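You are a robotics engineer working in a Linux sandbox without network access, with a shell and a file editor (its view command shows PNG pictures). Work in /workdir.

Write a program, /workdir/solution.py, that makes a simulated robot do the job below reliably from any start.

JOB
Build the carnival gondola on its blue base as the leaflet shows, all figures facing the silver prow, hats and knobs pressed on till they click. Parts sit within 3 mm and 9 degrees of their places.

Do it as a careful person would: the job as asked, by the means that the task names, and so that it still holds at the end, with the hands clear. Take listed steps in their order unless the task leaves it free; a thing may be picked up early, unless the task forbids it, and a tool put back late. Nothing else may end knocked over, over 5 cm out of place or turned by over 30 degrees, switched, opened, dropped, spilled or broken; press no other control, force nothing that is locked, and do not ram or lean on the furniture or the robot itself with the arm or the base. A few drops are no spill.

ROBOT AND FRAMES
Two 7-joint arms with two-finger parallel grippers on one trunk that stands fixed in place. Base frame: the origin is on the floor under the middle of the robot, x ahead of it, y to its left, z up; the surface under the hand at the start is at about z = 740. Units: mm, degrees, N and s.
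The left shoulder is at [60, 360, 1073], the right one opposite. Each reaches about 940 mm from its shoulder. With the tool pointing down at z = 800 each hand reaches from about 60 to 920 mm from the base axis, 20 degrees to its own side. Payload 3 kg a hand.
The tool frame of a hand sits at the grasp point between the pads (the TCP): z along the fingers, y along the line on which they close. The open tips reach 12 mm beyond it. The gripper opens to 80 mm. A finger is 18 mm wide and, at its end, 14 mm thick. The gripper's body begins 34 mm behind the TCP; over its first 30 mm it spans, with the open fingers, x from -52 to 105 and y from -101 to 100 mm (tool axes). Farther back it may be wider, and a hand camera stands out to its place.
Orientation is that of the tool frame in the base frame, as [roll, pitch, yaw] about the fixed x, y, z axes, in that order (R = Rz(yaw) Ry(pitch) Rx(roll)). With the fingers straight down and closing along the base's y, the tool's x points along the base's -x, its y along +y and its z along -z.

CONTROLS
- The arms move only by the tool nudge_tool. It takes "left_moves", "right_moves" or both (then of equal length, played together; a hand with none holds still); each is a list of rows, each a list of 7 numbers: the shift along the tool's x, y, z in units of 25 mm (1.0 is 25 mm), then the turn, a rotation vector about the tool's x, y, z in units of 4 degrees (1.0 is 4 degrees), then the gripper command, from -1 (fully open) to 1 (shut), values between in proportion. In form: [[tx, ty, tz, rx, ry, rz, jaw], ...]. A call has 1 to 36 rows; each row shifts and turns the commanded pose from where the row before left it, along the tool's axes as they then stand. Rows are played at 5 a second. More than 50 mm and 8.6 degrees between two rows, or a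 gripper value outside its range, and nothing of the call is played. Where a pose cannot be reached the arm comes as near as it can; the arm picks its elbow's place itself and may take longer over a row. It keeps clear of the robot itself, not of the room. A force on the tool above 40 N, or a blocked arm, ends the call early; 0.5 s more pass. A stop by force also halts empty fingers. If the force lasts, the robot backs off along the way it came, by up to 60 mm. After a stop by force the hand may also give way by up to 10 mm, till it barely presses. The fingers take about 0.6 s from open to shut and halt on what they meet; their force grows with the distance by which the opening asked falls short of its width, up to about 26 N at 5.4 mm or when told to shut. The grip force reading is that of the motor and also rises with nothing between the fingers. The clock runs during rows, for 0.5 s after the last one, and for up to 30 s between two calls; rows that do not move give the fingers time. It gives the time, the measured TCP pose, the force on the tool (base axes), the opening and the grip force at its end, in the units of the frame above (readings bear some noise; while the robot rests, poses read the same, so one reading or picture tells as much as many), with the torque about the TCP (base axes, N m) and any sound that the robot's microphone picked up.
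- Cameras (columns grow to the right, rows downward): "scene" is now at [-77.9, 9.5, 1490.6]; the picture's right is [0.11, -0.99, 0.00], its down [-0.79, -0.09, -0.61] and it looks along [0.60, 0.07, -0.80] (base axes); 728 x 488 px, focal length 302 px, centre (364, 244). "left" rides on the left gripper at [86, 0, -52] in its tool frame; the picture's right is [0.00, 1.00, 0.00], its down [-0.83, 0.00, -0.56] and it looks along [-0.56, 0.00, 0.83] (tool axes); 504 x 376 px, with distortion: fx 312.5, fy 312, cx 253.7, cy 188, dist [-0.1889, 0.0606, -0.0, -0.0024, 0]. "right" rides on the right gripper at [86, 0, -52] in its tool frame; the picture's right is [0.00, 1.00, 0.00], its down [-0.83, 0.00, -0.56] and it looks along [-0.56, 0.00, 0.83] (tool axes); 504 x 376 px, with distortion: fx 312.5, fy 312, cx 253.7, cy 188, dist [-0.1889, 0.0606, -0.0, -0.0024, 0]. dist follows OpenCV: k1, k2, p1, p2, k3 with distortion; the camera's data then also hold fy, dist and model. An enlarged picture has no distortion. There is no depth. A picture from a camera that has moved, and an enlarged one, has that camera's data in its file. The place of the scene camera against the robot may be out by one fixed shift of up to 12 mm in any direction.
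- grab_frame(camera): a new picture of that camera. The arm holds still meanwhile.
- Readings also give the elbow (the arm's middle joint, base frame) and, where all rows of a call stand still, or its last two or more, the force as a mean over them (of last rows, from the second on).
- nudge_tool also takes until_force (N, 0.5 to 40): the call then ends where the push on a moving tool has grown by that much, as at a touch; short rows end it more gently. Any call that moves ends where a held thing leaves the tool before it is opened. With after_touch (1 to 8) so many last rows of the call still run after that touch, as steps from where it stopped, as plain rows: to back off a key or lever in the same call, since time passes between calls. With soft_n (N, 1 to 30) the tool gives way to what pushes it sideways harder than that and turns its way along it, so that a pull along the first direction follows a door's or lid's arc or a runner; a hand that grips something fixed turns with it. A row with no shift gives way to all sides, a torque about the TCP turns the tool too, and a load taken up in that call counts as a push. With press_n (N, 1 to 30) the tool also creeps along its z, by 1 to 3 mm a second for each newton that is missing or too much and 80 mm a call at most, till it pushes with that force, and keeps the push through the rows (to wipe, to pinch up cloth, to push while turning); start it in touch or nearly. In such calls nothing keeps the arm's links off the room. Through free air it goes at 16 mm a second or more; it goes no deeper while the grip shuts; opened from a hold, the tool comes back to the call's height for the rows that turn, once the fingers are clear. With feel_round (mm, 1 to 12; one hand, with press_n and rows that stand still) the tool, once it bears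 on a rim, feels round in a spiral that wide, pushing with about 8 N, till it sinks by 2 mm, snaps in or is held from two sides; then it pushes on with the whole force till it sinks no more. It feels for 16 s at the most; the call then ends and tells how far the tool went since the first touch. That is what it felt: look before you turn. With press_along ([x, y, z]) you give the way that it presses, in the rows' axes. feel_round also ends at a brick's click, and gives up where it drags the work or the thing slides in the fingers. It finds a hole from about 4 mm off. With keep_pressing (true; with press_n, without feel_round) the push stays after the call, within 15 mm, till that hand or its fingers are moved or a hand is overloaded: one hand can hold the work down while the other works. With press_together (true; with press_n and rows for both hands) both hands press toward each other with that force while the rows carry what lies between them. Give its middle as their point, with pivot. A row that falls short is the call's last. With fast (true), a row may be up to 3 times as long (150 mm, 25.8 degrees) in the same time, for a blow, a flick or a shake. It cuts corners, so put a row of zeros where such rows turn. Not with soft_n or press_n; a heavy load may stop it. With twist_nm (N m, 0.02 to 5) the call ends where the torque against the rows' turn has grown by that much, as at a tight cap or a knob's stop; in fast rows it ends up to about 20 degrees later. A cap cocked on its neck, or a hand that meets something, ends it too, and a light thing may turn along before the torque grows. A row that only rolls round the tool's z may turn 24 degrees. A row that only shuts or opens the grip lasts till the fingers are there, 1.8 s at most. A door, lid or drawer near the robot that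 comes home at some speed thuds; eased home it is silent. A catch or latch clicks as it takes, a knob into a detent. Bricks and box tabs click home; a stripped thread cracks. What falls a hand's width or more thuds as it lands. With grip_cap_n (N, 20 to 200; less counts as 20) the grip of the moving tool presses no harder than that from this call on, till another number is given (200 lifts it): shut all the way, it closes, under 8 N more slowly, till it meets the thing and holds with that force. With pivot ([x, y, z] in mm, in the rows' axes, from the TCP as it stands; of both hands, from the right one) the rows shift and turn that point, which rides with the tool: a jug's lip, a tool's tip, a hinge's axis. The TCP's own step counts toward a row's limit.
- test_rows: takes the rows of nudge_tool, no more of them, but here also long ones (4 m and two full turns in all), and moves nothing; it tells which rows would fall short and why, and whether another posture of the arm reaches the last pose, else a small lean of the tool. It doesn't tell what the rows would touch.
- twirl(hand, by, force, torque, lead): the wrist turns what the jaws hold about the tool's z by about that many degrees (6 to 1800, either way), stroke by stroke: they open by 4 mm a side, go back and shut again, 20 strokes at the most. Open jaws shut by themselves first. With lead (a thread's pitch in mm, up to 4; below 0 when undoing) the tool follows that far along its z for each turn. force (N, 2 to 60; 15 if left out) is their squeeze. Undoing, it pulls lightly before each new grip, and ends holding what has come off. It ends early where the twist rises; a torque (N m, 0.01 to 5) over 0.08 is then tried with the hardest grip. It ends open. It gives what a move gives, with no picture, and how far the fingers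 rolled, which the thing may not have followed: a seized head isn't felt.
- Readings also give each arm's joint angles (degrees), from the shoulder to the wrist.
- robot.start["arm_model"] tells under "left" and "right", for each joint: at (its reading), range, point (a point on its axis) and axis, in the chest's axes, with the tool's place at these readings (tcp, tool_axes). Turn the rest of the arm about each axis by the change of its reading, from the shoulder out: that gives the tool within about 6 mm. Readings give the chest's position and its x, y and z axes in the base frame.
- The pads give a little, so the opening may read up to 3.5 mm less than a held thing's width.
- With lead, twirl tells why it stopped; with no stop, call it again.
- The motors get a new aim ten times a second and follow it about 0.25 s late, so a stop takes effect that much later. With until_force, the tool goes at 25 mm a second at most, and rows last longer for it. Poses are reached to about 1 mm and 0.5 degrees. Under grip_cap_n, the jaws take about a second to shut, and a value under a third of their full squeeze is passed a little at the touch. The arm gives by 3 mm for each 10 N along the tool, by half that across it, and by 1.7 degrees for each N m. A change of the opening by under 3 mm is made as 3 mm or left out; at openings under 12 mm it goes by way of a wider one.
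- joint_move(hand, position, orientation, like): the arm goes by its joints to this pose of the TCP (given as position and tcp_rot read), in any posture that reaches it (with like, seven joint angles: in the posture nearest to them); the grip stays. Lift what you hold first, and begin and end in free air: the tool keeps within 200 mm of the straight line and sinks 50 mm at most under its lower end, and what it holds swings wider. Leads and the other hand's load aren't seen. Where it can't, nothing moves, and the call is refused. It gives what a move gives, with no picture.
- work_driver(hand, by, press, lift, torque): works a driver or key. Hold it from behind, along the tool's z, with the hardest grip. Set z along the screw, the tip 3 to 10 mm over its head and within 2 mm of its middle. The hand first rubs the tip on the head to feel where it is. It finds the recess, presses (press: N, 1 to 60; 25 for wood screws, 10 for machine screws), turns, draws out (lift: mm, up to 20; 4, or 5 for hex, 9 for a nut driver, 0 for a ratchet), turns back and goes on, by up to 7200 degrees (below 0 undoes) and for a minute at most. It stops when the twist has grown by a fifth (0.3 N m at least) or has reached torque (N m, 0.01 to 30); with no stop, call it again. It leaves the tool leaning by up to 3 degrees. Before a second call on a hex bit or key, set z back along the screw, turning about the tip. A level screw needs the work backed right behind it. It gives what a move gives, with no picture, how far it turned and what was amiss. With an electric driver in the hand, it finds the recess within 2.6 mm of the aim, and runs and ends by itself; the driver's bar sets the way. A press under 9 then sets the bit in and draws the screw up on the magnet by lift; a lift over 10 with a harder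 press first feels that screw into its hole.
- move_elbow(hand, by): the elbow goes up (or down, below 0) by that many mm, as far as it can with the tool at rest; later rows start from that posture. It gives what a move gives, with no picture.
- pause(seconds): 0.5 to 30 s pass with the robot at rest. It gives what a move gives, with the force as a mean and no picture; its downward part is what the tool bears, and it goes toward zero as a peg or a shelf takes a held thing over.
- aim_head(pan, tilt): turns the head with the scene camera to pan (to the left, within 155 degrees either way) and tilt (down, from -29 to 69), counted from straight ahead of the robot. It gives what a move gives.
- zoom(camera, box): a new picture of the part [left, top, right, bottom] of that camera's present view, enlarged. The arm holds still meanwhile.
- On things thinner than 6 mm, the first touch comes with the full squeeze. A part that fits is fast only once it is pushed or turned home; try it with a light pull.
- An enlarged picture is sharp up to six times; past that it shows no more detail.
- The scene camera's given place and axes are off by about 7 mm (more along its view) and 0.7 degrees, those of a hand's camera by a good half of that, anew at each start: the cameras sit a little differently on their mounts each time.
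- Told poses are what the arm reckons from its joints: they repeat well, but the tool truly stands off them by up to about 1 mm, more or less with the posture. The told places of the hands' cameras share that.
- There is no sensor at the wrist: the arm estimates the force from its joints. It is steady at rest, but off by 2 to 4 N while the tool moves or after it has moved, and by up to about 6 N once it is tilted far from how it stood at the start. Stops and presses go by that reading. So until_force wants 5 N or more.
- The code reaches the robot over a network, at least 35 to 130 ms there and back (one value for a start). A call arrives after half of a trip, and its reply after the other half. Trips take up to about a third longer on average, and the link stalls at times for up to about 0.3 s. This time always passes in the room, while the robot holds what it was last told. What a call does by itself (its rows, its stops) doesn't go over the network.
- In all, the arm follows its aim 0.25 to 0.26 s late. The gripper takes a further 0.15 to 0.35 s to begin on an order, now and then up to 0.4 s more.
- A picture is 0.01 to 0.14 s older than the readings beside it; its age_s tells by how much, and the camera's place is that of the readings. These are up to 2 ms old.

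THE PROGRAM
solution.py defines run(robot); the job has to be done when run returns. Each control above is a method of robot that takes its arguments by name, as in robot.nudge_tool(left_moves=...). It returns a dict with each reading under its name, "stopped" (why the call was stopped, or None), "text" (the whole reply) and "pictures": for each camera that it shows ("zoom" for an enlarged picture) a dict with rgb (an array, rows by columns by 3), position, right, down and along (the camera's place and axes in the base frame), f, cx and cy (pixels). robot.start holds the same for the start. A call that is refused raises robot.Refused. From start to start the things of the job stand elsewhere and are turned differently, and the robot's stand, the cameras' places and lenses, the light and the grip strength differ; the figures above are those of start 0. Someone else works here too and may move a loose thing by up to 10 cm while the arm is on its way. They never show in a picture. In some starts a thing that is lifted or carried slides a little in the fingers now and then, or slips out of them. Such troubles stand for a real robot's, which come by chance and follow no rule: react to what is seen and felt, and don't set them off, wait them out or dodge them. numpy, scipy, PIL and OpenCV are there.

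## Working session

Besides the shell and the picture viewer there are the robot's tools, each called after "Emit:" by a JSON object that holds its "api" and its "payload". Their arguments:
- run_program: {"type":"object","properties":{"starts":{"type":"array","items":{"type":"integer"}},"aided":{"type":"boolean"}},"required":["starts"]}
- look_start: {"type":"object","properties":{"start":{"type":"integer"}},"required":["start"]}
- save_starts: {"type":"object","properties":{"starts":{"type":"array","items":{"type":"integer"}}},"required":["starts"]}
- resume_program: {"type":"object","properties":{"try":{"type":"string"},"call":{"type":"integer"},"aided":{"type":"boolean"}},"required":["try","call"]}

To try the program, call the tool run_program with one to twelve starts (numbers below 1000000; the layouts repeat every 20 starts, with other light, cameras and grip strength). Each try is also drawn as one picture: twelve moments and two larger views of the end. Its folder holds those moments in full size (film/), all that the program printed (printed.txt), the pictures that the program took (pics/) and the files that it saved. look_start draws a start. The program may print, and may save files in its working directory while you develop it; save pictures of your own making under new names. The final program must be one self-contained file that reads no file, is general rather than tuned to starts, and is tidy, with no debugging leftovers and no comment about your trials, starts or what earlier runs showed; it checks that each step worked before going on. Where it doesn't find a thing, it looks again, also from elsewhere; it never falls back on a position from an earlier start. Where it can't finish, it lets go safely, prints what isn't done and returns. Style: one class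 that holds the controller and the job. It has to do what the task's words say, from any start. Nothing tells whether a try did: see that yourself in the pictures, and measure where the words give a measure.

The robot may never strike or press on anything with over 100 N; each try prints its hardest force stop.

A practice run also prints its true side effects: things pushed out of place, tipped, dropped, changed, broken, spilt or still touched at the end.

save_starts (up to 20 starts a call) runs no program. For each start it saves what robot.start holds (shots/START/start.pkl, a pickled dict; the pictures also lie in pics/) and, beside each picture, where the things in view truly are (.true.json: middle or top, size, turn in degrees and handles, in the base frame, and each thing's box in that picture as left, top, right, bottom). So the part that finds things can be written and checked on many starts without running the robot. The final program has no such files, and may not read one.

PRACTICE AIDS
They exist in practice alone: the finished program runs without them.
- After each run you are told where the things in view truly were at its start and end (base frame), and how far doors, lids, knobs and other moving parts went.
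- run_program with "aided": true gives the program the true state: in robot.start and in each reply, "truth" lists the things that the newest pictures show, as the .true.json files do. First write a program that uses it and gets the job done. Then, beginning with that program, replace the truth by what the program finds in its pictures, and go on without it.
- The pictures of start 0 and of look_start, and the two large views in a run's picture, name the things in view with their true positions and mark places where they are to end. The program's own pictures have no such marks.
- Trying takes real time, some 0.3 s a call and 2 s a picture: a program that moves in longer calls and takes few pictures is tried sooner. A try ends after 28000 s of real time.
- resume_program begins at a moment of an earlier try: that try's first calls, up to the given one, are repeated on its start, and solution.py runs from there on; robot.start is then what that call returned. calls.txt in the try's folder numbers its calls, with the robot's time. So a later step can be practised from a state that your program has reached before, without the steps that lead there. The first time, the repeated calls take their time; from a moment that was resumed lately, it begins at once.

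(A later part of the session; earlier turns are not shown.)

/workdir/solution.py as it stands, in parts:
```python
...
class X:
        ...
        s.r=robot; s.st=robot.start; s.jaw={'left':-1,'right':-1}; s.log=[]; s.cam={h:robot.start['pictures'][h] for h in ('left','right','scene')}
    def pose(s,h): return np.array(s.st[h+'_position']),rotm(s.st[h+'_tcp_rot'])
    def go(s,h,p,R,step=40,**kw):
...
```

```bash
cd /workdir; cat runs/006_start2/printed.txt | cut -c1-150
```

```text
JM [ 24.9  10.8   0.  133.   -0.   36.2 -65.1] [22.3, 10.7, 2.6, 133.0, -0.7, 36.2, -64.6] 2.7 [0.6 0.4 0.8]
jm [-0.4 -0.2  0.1] [0.1 0.  0. ] [-0.3, -1.9, 0.8]
zero [-0.1 -0.2  0.2] [ 0.1 -0.  -0.1] [-0.1, -2.0, 1.0]
down2 [0.1 0.  0.1] [ 0.1 -0.  -0.1] [0.3, -2.1, 1.2]
down2 [ 0.3 -0.2  0. ] [ 0.1 -0.  -0.1] [0.4, -1.5, 1.6]
down2 [ 0.1 -0.3  0. ] [ 0.1 -0.  -0.1] [-0.4, -1.6, 1.8]
down2 [ 0.  -0.2 -0.1] [ 0.1 -0.  -0.1] [-0.5, -1.7, 1.5]
down2 [ 0.  -0.3 -0.6] [ 0.1 -0.  -0.1] [-0.5, -2.0, 1.9]
downslow [ 0.  -0.2  0.5] [ 0.1 -0.  -0.1] [-0.1, -2.5, 1.3]
downslow [ 0.3 -0.2  0.4] [ 0.1 -0.  -0.1] [0.0, -2.2, 1.2]
updown [ 0.1 -0.1  0.1] [ 0.1 -0.  -0.1] [1.3, -1.0, 0.4]
updown [ 0.  -0.1  0. ] [ 0.1 -0.  -0.1] [2.3, -1.2, -0.2]
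spiral [-0.2  0.2  0.2] [ 0.1 -0.  -0.1] [2.0, -0.2, -0.3]
spiral [0.3 0.  0.3] [ 0.1 -0.  -0.1] [0.4, 0.3, 0.1]
spiral [ 0.5 -0.1  0.1] [ 0.1 -0.  -0.1] [-0.1, -0.3, -0.1]
shift [ 0.1 -0.1  0. ] [0.4 0.  0.1] [ 0.1 -0.  -0.1] [0.0, -0.2, 0.0]
  fb [-0.6  0.1  0.1] [ 0.1 -0.  -0.1] [-0.5, -0.4, 0.4]
  fb [-0.1 -0.1  0. ] [ 0.1 -0.  -0.1] [-0.4, -0.5, 0.3]
  fb [-0.1 -0.1  0. ] [ 0.1 -0.  -0.1] [-0.5, -0.6, 0.3]
  fb [-0.1 -0.1  0. ] [ 0.1 -0.  -0.1] [-0.5, -0.5, 0.2]
  fb [ 0.8 -0.3  0. ] [ 0.1 -0.  -0.1] [-0.6, -0.5, 0.2]
shift [ 0.1 -0.5  0. ] [0.7 0.4 0. ] [ 0.1 -0.  -0.1] [-0.5, -0.5, 0.1]
  fb [-0.4 -0.7  0. ] [ 0.1 -0.  -0.1] [-0.8, -0.4, 0.6]
  fb [-0.4 -0.6  0. ] [ 0.1 -0.  -0.1] [-0.8, -0.5, 0.3]
  fb [0.7 0.5 0. ] [0.1 0.  0. ] [-0.8, -0.7, 0.2]
  fb [0.2 0.6 0.1] [0.1 0.  0. ] [-0.6, -0.8, 0.8]
  fb [ 0.2  0.3 -0.1] [ 0.1 -0.  -0.1] [-0.9, -0.9, 0.7]
JM [ 36.7  27.6   0.  103.1  -0.   49.3  36.7] [37.2, 27.8, -0.6, 102.8, 0.3, 49.7, 36.5] 3.2 [-0.3 -0.6 -0.6]
jm [0.7 0.2 0.1] [-0.1  0.1  0. ] [0.0, -0.6, 0.2]
zero [0.6 0.1 0.2] [-0.1  0.1  0. ] [0.1, -0.6, 0.1]
down2 [ 0.4 -0.1  0.1] [-0.1  0.2  0. ] [0.1, -0.6, 0.2]
down2 [ 0.4  0.1 -0.2] [-0.1  0.2  0. ] [0.0, -0.6, 0.0]
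down2 [ 0.5  0.1 -0.1] [-0.1  0.1  0. ] [0.0, -1.3, 0.4]
down2 [ 0.4  0.  -0.4] [-0.1  0.1  0. ] [-0.1, -1.5, -0.1]
down2 [-0.2  0.1 -0.4] [-0.1  0.1  0. ] [0.0, -1.7, -0.7]
downslow [ 0.1 -0.2 -0.2] [-0.1  0.1  0. ] [0.7, -1.3, -0.4]
downslow [ 0.  -0.1 -0.5] [-0.1  0.1  0. ] [0.7, -0.5, -0.5]
updown [ 0.1 -0.1 -0.1] [-0.1  0.2  0. ] [1.0, -0.8, -0.6]
updown [ 0.1 -0.4  0.1] [-0.1  0.2  0. ] [-0.8, -1.1, 0.0]
spiral [ 0.1 -0.2  0.1] [-0.1  0.1  0. ] [-0.6, -2.0, -0.3]
spiral [ 0.1 -0.4  0.1] [-0.1  0.1  0. ] [-0.9, -1.2, 0.0]
spiral [0.2 0.5 0.2] [-0.1  0.1  0. ] [-0.3, -0.6, -0.2]
shift [ 1.3  0.9 -0. ] [ 0.1 -0.6 -0.2] [-0.1  0.1  0. ] [-0.2, -0.7, 0.0]
  fb [-0.   0.5  0. ] [-0.1  0.1  0. ] [-0.3, -1.1, -0.4]
  fb [-0.   0.4  0. ] [-0.1  0.1  0. ] [-0.3, -1.1, -0.3]
  fb [-0.   0.4  0. ] [-0.1  0.1  0. ] [-0.4, -1.1, -0.3]
  fb [-0.1 -0.6  0. ] [-0.1  0.1  0. ] [-0.2, -1.0, -0.4]
  fb [-0.1  0.7 -0.1] [-0.1  0.1  0. ] [-0.5, -0.6, -0.2]
shift [-1.3 -0.6  0. ] [ 0.4 -0.   0.1] [-0.1  0.1  0. ] [-0.5, -0.8, -0.2]
  fb [ 0.5 -0.   0.1] [-0.1  0.1  0. ] [-0.5, -0.9, -0.2]
  fb [-0.8  0.1 -0.2] [-0.1  0.1  0. ] [-0.6, -0.9, -0.1]
  fb [ 0.4 -0.   0. ] [-0.1  0.1  0. ] [-0.3, -1.3, -0.2]
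  fb [ 0.3 -0.  -0.1] [-0.1  0.1  0. ] [-0.4, -1.2, -0.2]
  fb [-1.   0.1 -0.1] [-0.1  0.1  0. ] [-0.4, -1.0, -0.2]
JM [ 10.  -15.4   0.  165.7  -0.   29.7 -30. ] [10.4, -15.5, -0.5, 165.8, 0.1, 29.6, -30.2] 2.6 [-0.1  0.2 -0.1]
jm [ 0.  -0.2  0.2] [ 0.2 -0.1  0. ] [-1.4, -0.8, -0.5]
zero [ 0.1 -0.1  0.2] [ 0.1 -0.  -0.1] [-1.4, -0.8, -0.4]
down2 [0.1 0.1 0.2] [ 0.1 -0.  -0.1] [-1.1, -1.4, 0.0]
down2 [0.1 0.3 0.2] [ 0.1 -0.  -0.1] [-0.6, -0.9, -0.3]
down2 [ 0.2 -0.1  0. ] [ 0.1 -0.  -0.1] [-1.0, -0.5, 0.1]
down2 [0.2 0.  0.2] [ 0.1 -0.  -0.1] [-1.0, -0.4, -0.2]
down2 [ 0.1 -0.1  0. ] [ 0.1 -0.  -0.1] [-0.9, -0.3, -0.1]
downslow [ 0.1  0.  -0.3] [ 0.1 -0.  -0.1] [-1.0, -0.7, -0.3]
downslow [ 0.  -0.1 -0.1] [ 0.1 -0.  -0.1] [-0.5, -0.3, -1.2]
updown [ 0.1 -0.1  0. ] [ 0.1 -0.  -0.1] [-0.5, -0.6, -1.5]
updown [ 0.  -0.1  0.2] [ 0.1 -0.  -0.1] [-0.8, -1.1, -2.0]
spiral [-0.4 -0.6  0.2] [ 0.1 -0.  -0.1] [-0.9, -0.2, -0.7]
spiral [0.1 0.1 0.5] [ 0.1 -0.  -0.1] [-1.9, -0.2, -0.6]
spiral [-0.6 -0.4  0.2] [ 0.1 -0.  -0.1] [-1.7, 0.5, -0.1]
shift [-2.3 -0.2 -0. ] [-0.3 -0.2  0. ] [ 0.1 -0.  -0.1] [-1.2, 0.1, -0.1]
  fb [-0.2 -0.2  0.1] [ 0.1 -0.  -0.1] [-1.3, 0.1, 0.0]
  fb [-0.2 -0.2  0.1] [ 0.1 -0.  -0.1] [-1.3, 0.2, 0.0]
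  fb [-0.2 -0.2  0.1] [ 0.1 -0.  -0.1] [-1.4, 0.2, 0.0]
  fb [-0.2 -0.2  0.1] [ 0.1 -0.  -0.1] [-1.3, 0.2, -0.2]
  fb [ 0.4  0.3 -0.2] [ 0.1 -0.  -0.1] [-1.2, -0.4, -0.5]
shift [-0.7 -0.5 -0. ] [ 0.2  0.8 -0.6] [ 0.1 -0.  -0.1] [-1.7, -0.4, -0.5]
  fb [ 0.2 -0.1 -0.3] [ 0.1 -0.  -0.1] [-1.6, -0.6, -0.5]
  fb [ 0.2 -0.1 -0.3] [ 0.1 -0.  -0.1] [-1.6, -0.7, -0.5]
  fb [ 0.3 -0.   0.8] [ 0.1 -0.  -0.1] [-1.4, -0.4, -0.6]
  fb [ 0.1 -0.3 -0.3] [ 0.1 -0.  -0.1] [-1.6, -0.6, -0.4]
  fb [ 0.1 -0.3 -0.3] [ 0.1 -0.  -0.1] [-1.6, -0.5, -0.6]
                                                                                                                                                      
```

```bash
cd /workdir
mkdir -p src; cat > src/1_geom.py <<'E'
"""Builds the carnival gondola with two arms.

Every part has a mesh. Parts are found, and measured in the fingers and over their seats, by fitting
these meshes to the edges in the pictures. Poses are 4 x 4 matrices, lengths are in mm. A part's frame
has its origin at the middle of its foot, z up and x toward the prow.
"""
import itertools
from types import SimpleNamespace as Record

import cv2
import numpy as np
from scipy.spatial import ConvexHull
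from scipy.spatial.transform import Rotation

# ---------------------------------------------------------------------------------------- geometry

UP = np.array([0.0, 0.0, 1.0])


def unit(v):
    v = np.asarray(v, float)
    return v / np.maximum(np.linalg.norm(v, axis=-1, keepdims=True), 1e-12)


def frame(rotation=np.eye(3), origin=(0, 0, 0)):
    pose = np.eye(4)
    pose[:3, :3], pose[:3, 3] = rotation, origin
    return pose


def shift(x=0.0, y=0.0, z=0.0):
    return frame(origin=(x, y, z))


def spin(vector):
    """The rotation matrix of a rotation vector in radians."""
    return cv2.Rodrigues(np.asarray(vector, float))[0]


def turn(x=0.0, y=0.0, z=0.0):
    return frame(spin(np.radians([x, y, z])))


def inv(pose):
    return frame(pose[:3, :3].T, -pose[:3, :3].T @ pose[:3, 3])


def apply(pose, points):
    return np.asarray(points, float) @ pose[:3, :3].T + pose[:3, 3]


def turn_between(a, b):
    """The rotation vector, in a's axes and in radians, that leads from a to b."""
    return Rotation.from_matrix(a[:3, :3].T @ b[:3, :3]).as_rotvec()


def angle(u, v):
    return np.degrees(np.arccos(np.clip(unit(u) @ unit(v), -1, 1)))


def gap(a, b):
    """The distance and the angle between two poses."""
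    cosine = (np.trace(a[:3, :3].T @ b[:3, :3]) - 1) / 2
    return np.linalg.norm(a[:3, 3] - b[:3, 3]), np.degrees(np.arccos(np.clip(cosine, -1, 1)))


def line(a, b, mm, degrees):
    """Poses on the straight way from a (left out) to b, no farther apart than given."""
    distance, rotation = gap(a, b)
    count = max(1, int(np.ceil(max(distance / mm, rotation / degrees) - 1e-6)))
    vector = turn_between(a, b)
    return [frame(a[:3, :3] @ spin(vector * s), a[:3, 3] + (b[:3, 3] - a[:3, 3]) * s)
            for s in np.arange(1, count + 1) / count]


def twisted(pose, twist, centre):
    """The pose, turned about a centre by twist[3:] and shifted by twist[:3]."""
    rotation = spin(twist[3:])
    return frame(rotation, centre - rotation @ centre + twist[:3]) @ pose


# ------------------------------------------------------------------------------------------ meshes
# A shell is a list of (triangle, paint); triangles run counter-clockwise as seen from outside.


def cross2(a, b):
    return a[..., 0] * b[..., 1] - a[..., 1] * b[..., 0]


def cap(outline, paint):
    """Fills a flat outline by clipping its ears."""
    points = np.asarray(outline, float)
    normal = np.cross(points, np.roll(points, -1, 0)).sum(0)
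    if np.linalg.norm(normal) < 1e-9:
        return []
    along = unit(points[1] - points[0])
    flat = points @ np.array([along, np.cross(unit(normal), along)]).T
    left, shell = list(range(len(points))), []
    while len(left) > 2:
        for i in range(len(left)):
            ear = [left[i - 2], left[i - 1], left[i]]
            a, b, c = flat[ear]
            rest = flat[[k for k in left if k not in ear]]
            sides = [cross2(q - p, rest - p) > -1e-9 for p, q in ((a, b), (b, c), (c, a))]
            if cross2(b - a, c - b) > 1e-9 and not np.all(sides, 0).any():
                break
        shell.append((points[ear], paint))
        left.remove(ear[1])
    return shell


def loft(rings, paint, closed=True):
    """Skins rings of equal length, from the lowest up. paint is a name or a function of the place."""
    rings = np.asarray(rings, float)
    paint_at = paint if callable(paint) else lambda point: paint
    shell = []
    for low, high in zip(rings, rings[1:]):
        for i in range(len(low)):
            quad = np.array([low[i - 1], low[i], high[i], high[i - 1]])
            shell += [(quad[corners], paint_at(quad.mean(0))) for corners in ([0, 1, 2], [0, 2, 3])]
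    if closed:
        shell += cap(rings[0][::-1], paint_at(rings[0].mean(0))) + cap(rings[-1], paint_at(rings[-1].mean(0)))
    return shell


def circle(radius, z, x=0.0, y=0.0, sides=24):
    turns = np.arange(sides) * 2 * np.pi / sides
    return np.c_[x + radius * np.cos(turns), y + radius * np.sin(turns), np.full(sides, z)]


def oblong(length, width, z, x=0.0, y=0.0):
    return np.array([[x + i * length / 2, y + j * width / 2, z] for i, j in ((1, 1), (-1, 1), (-1, -1), (1, -1))])


def lathe(profile, paint, x=0.0, y=0.0):
    return loft([circle(radius, z, x, y) for radius, z in profile], paint)


def post(profile, paint, x=0.0, y=0.0):
    return loft([oblong(length, width, z, x, y) for length, width, z in profile], paint)


def block(length, width, low, high, paint, x=0.0, y=0.0):
    return post([(length, width, low), (length, width, high)], paint, x, y)


def placed(pose, shell):
    return [(apply(pose, triangle), paint) for triangle, paint in shell]


def plate(outline, thickness, paint):
    """An upright plate whose outline is given counter-clockwise as (x, z)."""
    rings = [[(x, y, z) for x, z in outline] for y in (thickness / 2, -thickness / 2)]
    return loft(rings, paint)


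def opening(outline):
    """The mouth of a hole, as a dark patch on the face it is cut in."""
    return cap(np.asarray(outline) + 0.01 * UP, "hole")


def mesh(shell, spacing=2.0):
    """Indexes a shell: its edges with the faces beside them, and points strewn over its surface."""
    triangles = np.array([triangle for triangle, _ in shell])
    normals = np.cross(triangles[:, 1] - triangles[:, 0], triangles[:, 2] - triangles[:, 0])
    areas = np.linalg.norm(normals, axis=1) / 2
    real = areas > 1e-7
    triangles, normals, areas = triangles[real], unit(normals[real]), areas[real]
    paints = np.array([paint for _, paint in shell])[real]
    corners, faces = np.unique(triangles.reshape(-1, 3).round(5) + 0.0, axis=0, return_inverse=True)
    faces = faces.reshape(-1, 3)
    beside = {}
    for face, (a, b, c) in enumerate(faces):
        for edge in ((a, b), (b, c), (c, a)):
            beside.setdefault((min(edge), max(edge)), []).append(face)
    sides = np.array([(pair[0], pair[-1]) for pair in beside.values()])
    one, other = sides.T
    sharp = (one == other) | (paints[one] != paints[other]) | ((normals[one] * normals[other]).sum(1) < 0.62)
    random = np.random.default_rng(0)
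    count = int(areas.sum() / spacing ** 2)
    strewn = np.searchsorted(np.cumsum(areas), (random.permutation(count) + 0.5) / count * areas.sum())
    skin = np.einsum("nk,nkd->nd", random.dirichlet([1, 1, 1], count), triangles[strewn])
    middle = (corners.min(0) + corners.max(0)) / 2
    return Record(corners=corners, faces=faces, normals=normals, paints=paints, edges=np.array(list(beside)),
                  sides=sides, sharp=sharp, skin=skin, skin_faces=strewn, middle=middle,
                  radius=np.linalg.norm(corners - middle, axis=1).max())


E
cat > src/3_vision.py <<'E'
# ------------------------------------------------------------------------------------------ vision
# A view is a picture with its camera. A body is a mesh with a pose.


def make_view(picture, camera, stand):
    """stand is shared by the views that were taken from one place."""
    rgb = np.asarray(picture["rgb"], np.float32)
    red, green, blue = np.moveaxis(np.log(cv2.GaussianBlur(rgb, (0, 0), 0.8) + 24), 2, 0)
    tones = np.dstack([(red + green + blue) / 3, 1.2 * (red - green), 0.8 * ((red + green) / 2 - blue)])
    grain = np.median(np.linalg.norm(tones[:, 2:] - tones[:, :-2], axis=2)) / 2
    return Record(rgb=rgb, tones=tones, grain=grain, camera=camera, stand=stand, f=float(picture["f"]),
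                  centre=np.array([picture["cx"], picture["cy"]], float) - 0.5, size=np.array(rgb.shape[1::-1]))


def project(view, points):
    local = apply(inv(view.camera), points)
    return local[..., :2] / np.maximum(local[..., 2:], 1.0) * view.f + view.centre


def in_picture(view, pixels, border=3):
    return np.all((pixels > border) & (pixels < view.size - 1 - border), axis=-1)


def on_level(view, pixels, z):
    """Where the rays through these pixels meet the level z."""
    flat = (np.asarray(pixels, float) - view.centre) / view.f
    rays = np.concatenate([flat, np.ones_like(flat[..., :1])], -1) @ view.camera[:3, :3].T
    return view.camera[:3, 3] + rays * (z - view.camera[2, 3]) / rays[..., 2:]


def hidden(eye, points, bodies, depth=0.7):
    """Which of the points lie behind one of the bodies, as seen from the eye."""
    covered = np.zeros(len(points), bool)
    if not len(points):
        return covered
    ahead = unit(points.mean(0) - eye)
    across = unit(np.cross(ahead, [0.36, 0.8, 0.48]))
    axes = np.array([across, np.cross(ahead, across), ahead]).T
    local = (points - eye) @ axes
    spots = local[:, :2] / local[:, 2:]
    rays, reach = unit(local), np.linalg.norm(local, axis=1)
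    for body in bodies:
        middle = (apply(body.pose, body.mesh.middle) - eye) @ axes
        nearest = rays * np.clip(rays @ middle, 0, reach)[:, None]
        asked = np.flatnonzero(~covered & (np.linalg.norm(nearest - middle, axis=1) < body.mesh.radius))
        if not len(asked):
            continue
        corners = (apply(body.pose, body.mesh.corners) - eye) @ axes
        nearness = 1 / np.maximum(corners[:, 2], 1.0)
        flat, nearness = (corners[:, :2] * nearness[:, None])[body.mesh.faces], nearness[body.mesh.faces]
        area = cross2(flat[:, 1] - flat[:, 0], flat[:, 2] - flat[:, 0])
        front = (area < -1e-12) & (nearness.max(1) < 1)
        flat, nearness, area = flat[front], nearness[front], area[front]
        low, high, (x, y) = flat.min(1), flat.max(1), spots[asked].T[:, :, None]
        point, face = np.nonzero((x > low[:, 0]) & (x < high[:, 0]) & (y > low[:, 1]) & (y < high[:, 1]))
        point = asked[point]
        spokes = flat[face] - spots[point, None]
        shares = cross2(np.roll(spokes, -1, 1), np.roll(spokes, -2, 1)) / area[face, None]
        before = (shares * nearness[face]).sum(1) * (local[point, 2] - depth) > 1
        covered[point[before & (shares > 1e-4).all(1)]] = True
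    return covered


def outline(view, body, others, count):
    """Points on the edges of a body that the view should show, their pixels and the edges' normals there."""
    shape, eye = body.mesh, view.camera[:3, 3]
    sight = unit(apply(inv(body.pose), eye) - shape.corners[shape.faces[:, 0]])
    one, other = ((shape.normals * sight).sum(1) > 0)[shape.sides.T]
    drawn = np.all(shape.paints[shape.sides] != "plain", axis=1)
    ends = apply(body.pose, shape.corners[shape.edges[drawn & ((one != other) | (shape.sharp & one))]])
    spans = np.diff(project(view, ends), axis=1)[:, 0]
    lengths = np.linalg.norm(spans, axis=1) + 1e-9
    total = lengths.sum()
    marks = np.arange(0.5, total, max(2.0, total / 20000))
    edge = np.searchsorted(np.cumsum(lengths), marks)
    back = (np.cumsum(lengths)[edge] - marks) / lengths[edge]
    points = ends[edge, 1] + (ends[edge, 0] - ends[edge, 1]) * back[:, None]
    keep = np.flatnonzero(in_picture(view, project(view, points)))
    keep = keep[np.linspace(0, len(keep) - 1, min(count, len(keep))).astype(int)]
    keep = keep[~hidden(eye, points[keep], [body] + [o for o in others if o is not body])]
    return points[keep], project(view, points[keep]), unit(spans[edge[keep]])[:, ::-1] * [1, -1]


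def nearest_edges(view, pixels, normals, reach):
    """How far along each normal the picture has an edge (pixels), and how clear it is (0 to 1)."""
    steps = np.arange(-np.ceil(reach) - 2, np.ceil(reach) + 2.5)
    tangents = normals[:, ::-1] * [1, -1]
    strips = []
    for side in (-3, -1.5, 0, 1.5, 3):
        at = ((pixels + side * tangents)[:, None] + steps[:, None] * normals[:, None]).astype(np.float32)
        strips.append(cv2.remap(view.tones, at, None, cv2.INTER_LINEAR, borderMode=cv2.BORDER_REPLICATE))
    profile = np.mean(strips, 0)
    slope = np.linalg.norm(profile[:, 2:] - profile[:, :-2], axis=2) / 2
    askew = np.linalg.norm(strips[3] - strips[1], axis=2)[:, 2:-2] / 3
    before, here, after = slope[:, :-2], slope[:, 1:-1], slope[:, 2:]
    strength = np.maximum(here - askew - 0.5 * view.grain, 0) * ((here >= before) & (here > after))
    clear = strength / (strength + 0.01)
    offsets = steps[2:-2] + np.clip(0.5 * (before - after) / np.minimum(before - 2 * here + after, -1e-9), -0.5, 0.5)
    best = np.argmax(clear * np.exp(-(offsets / reach) ** 2), axis=1)
    rows = np.arange(len(best))
    return offsets[rows, best], clear[rows, best]


def scale_at(view, point):
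    """Pixels for each mm."""
    return view.f / apply(inv(view.camera), point)[..., 2]


def edge_equations(view, body, others, centre, reach, count=320):
    """Linear equations for the twist of a body about a centre that lays its edges on the picture's."""
    points, pixels, normals = outline(view, body, others, count)
    if len(points) < 4:
        return np.zeros((0, 6)), np.zeros(0), np.zeros(0), 1.0
    scales = scale_at(view, points)
    reach = max(reach * np.median(scales), 1.6)
    offsets, clear = nearest_edges(view, pixels, normals, reach)
    radial = ((pixels - view.centre) * normals).sum(1) / view.f
    pull = np.c_[normals, -radial] @ view.camera[:3, :3].T * scales[:, None]
    return np.c_[pull, np.cross(points - centre, pull)], offsets, clear, reach


def leeway(mm, degrees):
    """The expected error of a pose, along and about the base axes."""
    return np.r_[np.broadcast_to(mm, 3), np.radians(np.broadcast_to(degrees, 3))]


def fit(views, loose, fixed=(), others=(), stands=None, reaches=(2.0, 1.2, 0.7, 0.4, 0.25, 0.25)):
    """Moves bodies and cameras till the meshes lie on the edges in the views.

    loose lists (body, leeway); fixed bodies serve as landmarks; others only hide things;
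    stands gives the leeway of those camera stands that may move. Returns the covariance of the twists.
    """
    stands = stands or {}
    bodies = [body for body, _ in loose] + list(fixed)
    everything = bodies + [o for o in others if not any(o is body for body in bodies)]
    centre = apply(bodies[0].pose, bodies[0].mesh.middle)
    slots = {stand: len(loose) + k for k, stand in enumerate(stands)}
    prior = np.concatenate([slack for _, slack in loose] + list(stands.values())) ** -2.0
    moved = np.zeros(len(prior))
    for reach in reaches:
        rows, offsets, trust, widths = [], [], [], []
        for view, (k, body) in itertools.product(views, enumerate(bodies)):
            slopes, offset, clear, width = edge_equations(view, body, everything, centre, reach)
            row = np.zeros((len(offset), len(prior) // 6, 6))
            if k < len(loose):
                row[:, k] = slopes
            if view.stand in slots:
                row[:, slots[view.stand]] = -slopes
            rows.append(row.reshape(len(offset), len(prior)))
            offsets.append(offset)
            trust.append(clear ** 2)
            widths.append(np.full(len(offset), width))
        rows, offsets, trust, widths = map(np.concatenate, (rows, offsets, trust, widths))
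        step = np.zeros(len(prior))
        for narrowing in (1.0, 0.8, 0.6, 0.5, 0.5):
            weights = 0.5 * trust / (1 + ((offsets - rows @ step) / (narrowing * widths)) ** 2) ** 2
            information = rows.T @ (rows * weights[:, None]) + np.diag(prior)
            step = np.linalg.solve(information, rows.T @ (weights * offsets) - prior * moved)
        moved += step
        for (body, _), twist in zip(loose, step.reshape(-1, 6)):
            body.pose = twisted(body.pose, twist, centre)
        for view in views:
            if view.stand in slots:
                view.camera = twisted(view.camera, step.reshape(-1, 6)[slots[view.stand]], centre)
    return np.linalg.inv(information)


E
cat > dev/t.py <<'E'
import sys,pickle,glob,time,json
import numpy as np, cv2
np.set_printoptions(precision=2,suppress=True,linewidth=200)
for _f in sorted(glob.glob('/workdir/src/*.py')): exec(compile(open(_f).read(),_f,'exec'))
def told(p):
    return frame(Rotation.from_matrix(np.array([p['right'],p['down'],p['along']]).T).as_matrix(),p['position'])
def toolpose(st,h): return frame(Rotation.from_euler('xyz',st[h+'_tcp_rot'],degrees=True).as_matrix(),st[h+'_position'])
def pv(T): return np.r_[T[:3,3],np.degrees(Rotation.from_matrix(T[:3,:3]).as_rotvec())]
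def draw(v,bodies,others=(),sc=1,flip=True,label='',gain=1.0,n=500):
    im=cv2.resize(np.clip(v.rgb[:,:,::-1]*gain,0,255).astype(np.uint8),None,fx=sc,fy=sc,interpolation=cv2.INTER_CUBIC)
    for b in bodies:
        P,px,nr=outline(v,b,list(bodies)+list(others),n)
        for p in ((px+.5)*sc-.5).round().astype(int): im[p[1],p[0]]=(0,255,0)
    if flip: im=np.ascontiguousarray(im[::-1,::-1])
    cv2.putText(im,label,(3,12),0,0.45,(0,255,255),1)
    return im
def sheet(ims,cols,out='/tmp/m.png'):
    h=max(i.shape[0] for i in ims); w=max(i.shape[1] for i in ims)
    M=np.zeros((-(-len(ims)//cols)*h,min(cols,len(ims))*w,3),np.uint8)
    for k,i in enumerate(ims): M[k//cols*h:k//cols*h+i.shape[0],k%cols*w:k%cols*w+i.shape[1]]=i
    cv2.imwrite(out,M)
def rect(v,T,xr,yr,s,grid=10,gain=1.3):
    """picture laid on the xy plane of T, y up"""
    X,Y=np.meshgrid(np.arange(xr[0],xr[1],1/s),np.arange(yr[1],yr[0],-1/s))
    px=project(v,apply(T,np.dstack([X,Y,0*X]))).astype(np.float32)
    im=np.clip(cv2.remap(v.rgb,px,None,cv2.INTER_CUBIC)[:,:,::-1]*gain,0,255).astype(np.uint8).copy()
    if grid:
        for x in range(int(np.ceil(xr[0]/grid))*grid,int(xr[1]),grid):
            cv2.putText(im,str(x),(int((x-xr[0])*s)-6,10),0,.33,(0,255,255),1)
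            for y in range(int(np.ceil(yr[0]/grid))*grid,int(yr[1]),grid): cv2.drawMarker(im,(round((x-xr[0])*s),round((yr[1]-y)*s)),(0,255,0),0,3)
        for y in range(int(np.ceil(yr[0]/grid))*grid,int(yr[1]),grid): cv2.putText(im,str(y),(0,int((yr[1]-y)*s)+3),0,.33,(0,255,255),1)
    return im
E
cat > /tmp/a.py <<'E'
exec(open('/workdir/dev/t.py').read())
L=pickle.load(open('runs/005_start2/log.pkl','rb'))
for h in ('left','right'):
    M=np.array([pv(inv(toolpose(l['st'],h))@told(l['pic'])) for l in L if l['hand']==h]); print(h,np.median(M,0),M.std(0))
for s in range(5):
    d=pickle.load(open(f'shots/{s}/start.pkl','rb'))
    for h in ('left','right'): p=d['pictures'][h]; print(s,h,pv(inv(toolpose(d,h))@told(p)),p['f'],p['fy'],p['cx'],p['cy'],p['dist'])
B=shift(533,-20,765)@turn(z=-90); H=shift(396,-20,781)@turn(z=-90)
V=[make_view(l['pic'],told(l['pic']),k) for k,l in enumerate(L)]
print([(k,l['tag'],l['hand'][0]) for k,l in enumerate(L) if 'dist' not in l['pic']])
E
python3 /tmp/a.py
```

```text
left [ 86.44  -0.1  -51.5  -26.85 -26.79  87.1 ] [0.2  0.14 0.16 0.08 0.07 0.05]
right [ 85.69  -0.18 -52.01 -26.78 -26.79  87.11] [1.09 1.12 0.4  0.06 0.07 0.06]
0 left [ 86.3   -0.04 -51.6  -26.77 -26.78  87.05] 312.5 312.0 253.7 188.0 [-0.19  0.06 -0.   -0.    0.  ]
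0 right [ 85.3    1.25 -51.8  -26.75 -26.8   87.07] 312.5 312.0 253.7 188.0 [-0.19  0.06 -0.   -0.    0.  ]
1 left [ 86.1   -0.1  -51.7  -26.94 -26.68  87.07] 312.5 312.0 253.7 188.0 [-0.19  0.06 -0.   -0.    0.  ]
1 right [ 86.6    1.6  -51.8  -26.86 -26.68  87.1 ] 312.5 312.0 253.7 188.0 [-0.19  0.06 -0.   -0.    0.  ]
2 left [ 86.6   -0.5  -51.6  -26.85 -26.77  87.13] 312.5 312.0 253.7 188.0 [-0.19  0.06 -0.   -0.    0.  ]
2 right [ 85.89  -1.65 -51.55 -26.87 -26.76  87.15] 312.5 312.0 253.7 188.0 [-0.19  0.06 -0.   -0.    0.  ]
3 left [ 83.9    0.05 -48.1  -26.81 -26.83  87.04] 312.5 312.0 253.7 188.0 [-0.19  0.06 -0.   -0.    0.  ]
3 right [ 85.81   1.75 -52.05 -26.85 -26.84  87.06] 312.5 312.0 253.7 188.0 [-0.19  0.06 -0.   -0.    0.  ]
4 left [ 86.5    0.45 -51.4  -26.85 -26.84  87.11] 312.5 312.0 253.7 188.0 [-0.19  0.06 -0.   -0.    0.  ]
4 right [ 88.2    0.5  -51.7  -26.86 -26.81  87.09] 312.5 312.0 253.7 188.0 [-0.19  0.06 -0.   -0.    0.  ]
[(1, 'fing', 'r'), (2, 'fing', 'r'), (4, 'fing', 'r'), (5, 'fing', 'r'), (7, 'fing', 'r'), (8, 'fing', 'r'), (10, 'fing', 'r'), (11, 'fing', 'r'), (13, 'base', 'r'), (15, 'base', 'r'), (17, 'base', 'r'), (19, 'base', 'r'), (21, 'base', 'r'), (23, 'base', 'r'), (25, 'base', 'r'), (26, 'hull', 'r'), (27, 'hull', 'r'), (28, 'hull', 'r'), (29, 'hull', 'r'), (32, 'hull', 'r'), (34, 'hull', 'r'), (35, 'hull', 'r'), (36, 'base', 'r'), (38, 'fing', 'l'), (39, 'fing', 'l'), (41, 'fing', 'l'), (42, 'fing', 'l'), (44, 'fing', 'l'), (45, 'fing', 'l'), (47, 'fing', 'l'), (48, 'fing', 'l'), (50, 'base', 'l'), (52, 'base', 'l'), (54, 'base', 'l'), (56, 'base', 'l'), (58, 'base', 'l'), (60, 'base', 'l'), (62, 'base', 'l'), (63, 'hull', 'l'), (64, 'hull', 'l'), (65, 'hull', 'l'), (66, 'hull', 'l'), (69, 'hull', 'l'), (71, 'hull', 'l'), (72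, 'hull', 'l'), (73, 'base', 'l')]
```

```bash
cd /workdir; cat > /tmp/a.py <<'E'
exec(open('/workdir/dev/t.py').read())
L=pickle.load(open('runs/005_start2/log.pkl','rb'))
for k in list(range(0,24))+list(range(37,42))+list(range(49,62,2)):
    l=L[k];h=l['hand'];p=l['pic']; print(k,h,pv(inv(toolpose(l['st'],h))@told(p)),p['position'],l['st'][h+'_position'],p['f'],p['cx'],p['cy'])
E
python3 /tmp/a.py
```

```text
0 right [ 85.79  -1.65 -51.65 -26.85 -26.79  87.15] [433.9 -21.5 951.6] [519.6, -19.7, 899.8] 312.5 253.7 188.0
1 right [ 85.69  -1.65 -51.65 -26.85 -26.79  87.15] [434.  -21.5 951.6] [519.6, -19.7, 899.8] 899.3 719.4 -208.9
2 right [ 85.69  -1.65 -51.65 -26.85 -26.79  87.15] [434.  -21.5 951.6] [519.6, -19.7, 899.8] 885.3 -210.8 -205.8
3 right [ 85.69  -1.65 -51.65 -26.84 -26.79  87.15] [434.  -21.5 951.6] [519.6, -19.7, 899.8] 312.5 253.7 188.0
4 right [ 85.69  -1.65 -51.65 -26.84 -26.79  87.15] [434.  -21.5 951.6] [519.6, -19.7, 899.8] 915.2 578.7 -216.7
5 right [ 85.79  -1.65 -51.65 -26.84 -26.79  87.15] [433.9 -21.5 951.6] [519.6, -19.7, 899.8] 903.9 -74.3 -214.3
6 right [ 85.69  -1.65 -51.65 -26.85 -26.79  87.15] [434.  -21.5 951.6] [519.6, -19.7, 899.8] 312.5 253.7 188.0
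7 right [ 85.69  -1.65 -51.65 -26.85 -26.79  87.15] [434.  -21.5 951.6] [519.6, -19.7, 899.8] 945.8 434.9 -230.3
8 right [ 85.79  -1.65 -51.65 -26.84 -26.79  87.15] [433.9 -21.5 951.6] [519.6, -19.7, 899.8] 937.3 71.4 -227.9
9 right [ 85.79  -1.65 -51.65 -26.84 -26.79  87.15] [433.9 -21.5 951.6] [519.6, -19.7, 899.8] 312.5 253.7 188.0
10 right [ 85.79  -1.65 -51.65 -26.84 -26.79  87.15] [433.9 -21.5 951.6] [519.6, -19.7, 899.8] 972.4 340.2 -240.0
11 right [ 85.69  -1.65 -51.65 -26.85 -26.79  87.15] [434.  -21.5 951.6] [519.6, -19.7, 899.8] 965.7 164.1 -238.3
12 right [ 85.82  -1.57 -52.01 -26.85 -26.7   87.11] [ 364.5  -21.4 1012.4] [450.5, -19.8, 960.7] 312.5 253.7 188.0
13 right [ 85.82  -1.57 -52.01 -26.84 -26.69  87.11] [ 364.5  -21.4 1012.4] [450.5, -19.8, 960.7] 884.9 254.8 130.5
14 right [ 88.27  -0.62 -52.19 -26.8  -26.87  87.09] [ 533.2 -190.2 1014.3] [532.4, -102.3, 961.5] 312.5 253.7 188.0
15 right [ 88.37  -0.62 -52.19 -26.78 -26.89  87.15] [ 533.2 -190.3 1014.3] [532.4, -102.3, 961.5] 839.8 330.2 186.7
16 right [ 87.35   1.92 -52.1  -26.73 -26.86  87.14] [ 700.9  -51.6 1013.5] [615.2, -34.6, 961.4] 312.5 253.7 188.0
17 right [ 87.28   2.14 -52.4  -26.71 -26.87  87.19] [ 700.8  -51.8 1013.8] [615.2, -34.6, 961.4] 800.7 264.0 247.4
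18 right [ 84.45  -0.18 -50.71 -26.85 -26.85  86.97] [ 476.3  137.6 1014.2] [505.1, 58.4, 963.2] 312.5 253.7 188.0
19 right [ 83.97  -0.03 -50.31 -26.88 -26.94  86.96] [ 476.6  137.2 1013.8] [505.1, 58.4, 963.2] 859.0 184.7 167.8
20 right [ 84.44  -0.2  -51.58 -26.76 -26.76  87.14] [ 475.5  130.1 1017.5] [507.6, 53.8, 963.3] 312.5 253.7 188.0
21 right [ 84.3   -0.15 -51.48 -26.77 -26.78  87.16] [ 475.6  130.  1017.4] [507.6, 53.8, 963.3] 853.1 192.4 160.7
22 right [ 84.72  -0.16 -52.16 -26.71 -26.67  87.11] [ 475.4  128.4 1017. ] [507.5, 51.6, 962.5] 312.5 253.7 188.0
23 right [ 84.91  -0.08 -52.06 -26.69 -26.66  87.09] [ 475.4  128.6 1016.9] [507.5, 51.6, 962.5] 845.6 188.6 165.2
37 left [ 86.3   -0.1  -51.5  -26.85 -26.75  87.1 ] [433.3 -19.7 951.6] [519.6, -19.6, 900.1] 312.5 253.7 188.0
38 left [ 86.3   -0.1  -51.5  -26.86 -26.74  87.11] [433.3 -19.7 951.6] [519.6, -19.6, 900.1] 899.3 719.4 -208.9
39 left [ 86.3   -0.1  -51.5  -26.85 -26.74  87.1 ] [433.3 -19.7 951.6] [519.6, -19.6, 900.1] 885.3 -210.8 -205.8
40 left [ 86.3   -0.1  -51.5  -26.85 -26.75  87.1 ] [433.3 -19.7 951.6] [519.6, -19.6, 900.1] 312.5 253.7 188.0
41 left [ 86.3   -0.1  -51.5  -26.85 -26.75  87.1 ] [433.3 -19.7 951.6] [519.6, -19.6, 900.1] 915.2 578.7 -216.7
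49 left [ 86.74  -0.23 -51.81 -26.77 -26.68  87.17] [ 363.3  -19.5 1011.9] [450.4, -19.3, 960.7] 312.5 253.7 188.0
51 left [ 86.37  -0.01 -51.45 -26.75 -26.75  87.05] [ 534.2  147.9 1012.9] [533.4, 61.8, 961.0] 312.5 253.7 188.0
53 left [ 85.94   0.01 -51.6  -26.75 -26.83  87.05] [ 699.1    9.9 1012.7] [614.3, -5.1, 961.4] 312.5 253.7 188.0
55 left [ 86.51   0.21 -51.6  -26.9  -26.83  87.11] [ 473.8 -179.  1013.1] [503.9, -97.7, 961.8] 312.5 253.7 188.0
57 left [ 86.64   0.03 -51.65 -26.91 -26.79  87.06] [ 474.5 -171.4 1016.1] [508.0, -93.0, 962.2] 312.5 253.7 188.0
59 left [ 86.64   0.03 -51.65 -26.91 -26.8   87.05] [ 474.5 -171.4 1016.2] [508.0, -93.0, 962.3] 312.5 253.7 188.0
61 left [ 86.64   0.03 -51.65 -26.91 -26.79  87.05] [ 474.5 -171.4 1016.2] [508.0, -93.0, 962.3] 312.5 253.7 188.0
```

```bash
cd /workdir; cat > /tmp/a.py <<'E'
exec(open('/workdir/dev/t.py').read())
L=pickle.load(open('runs/005_start2/log.pkl','rb'))+pickle.load(open('runs/004_start2/log.pkl','rb'))
for h in ('left','right'):
    A=[];b=[];Rs=[]
    for l in L:
        if l['hand']!=h: continue
        T=toolpose(l['st'],h); A.append(np.c_[T[:3,:3],np.eye(3)]); b.append(l['pic']['position']-T[:3,3]); Rs.append((inv(T)@told(l['pic']))[:3,:3])
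    A=np.vstack(A);b=np.concatenate(b); w=np.ones(len(b))
    for i in range(10): x=np.linalg.lstsq(A*w[:,None],b*w,rcond=None)[0]; r=A@x-b; w=1/np.sqrt(1+(r/.1)**2)
    print(h,x,r.std(),np.median(abs(r))); print(np.median(Rs,0).round(4).tolist())
B=shift(533,-20,765)@turn(z=-90); H=shift(396,-20,781)@turn(z=-90)
V=[make_view(l['pic'],told(l['pic']),k) for k,l in enumerate(L[:74])]
sheet([rect(V[k],B,(-180,180),(-70,70),2.5,10) for k in (13,15,17,19,36,50,52,54,56,73)],2)
E
python3 /tmp/a.py
```

```text
left [ 86.37   0.05 -51.67  -0.01  -0.22  -0.17] 0.21403892760184287 0.08586671639302779
[[-0.0001, -0.8268, -0.5625], [1.0, -0.0007, 0.0009], [-0.0012, -0.5625, 0.8268]]
right [ 86.38  -0.03 -52.05   0.61  -1.61  -0.16] 0.2600436327664733 0.08306311701544189
[[-0.0001, -0.8271, -0.5621], [1.0, -0.0009, 0.0004], [-0.0009, -0.5621, 0.8271]]
```

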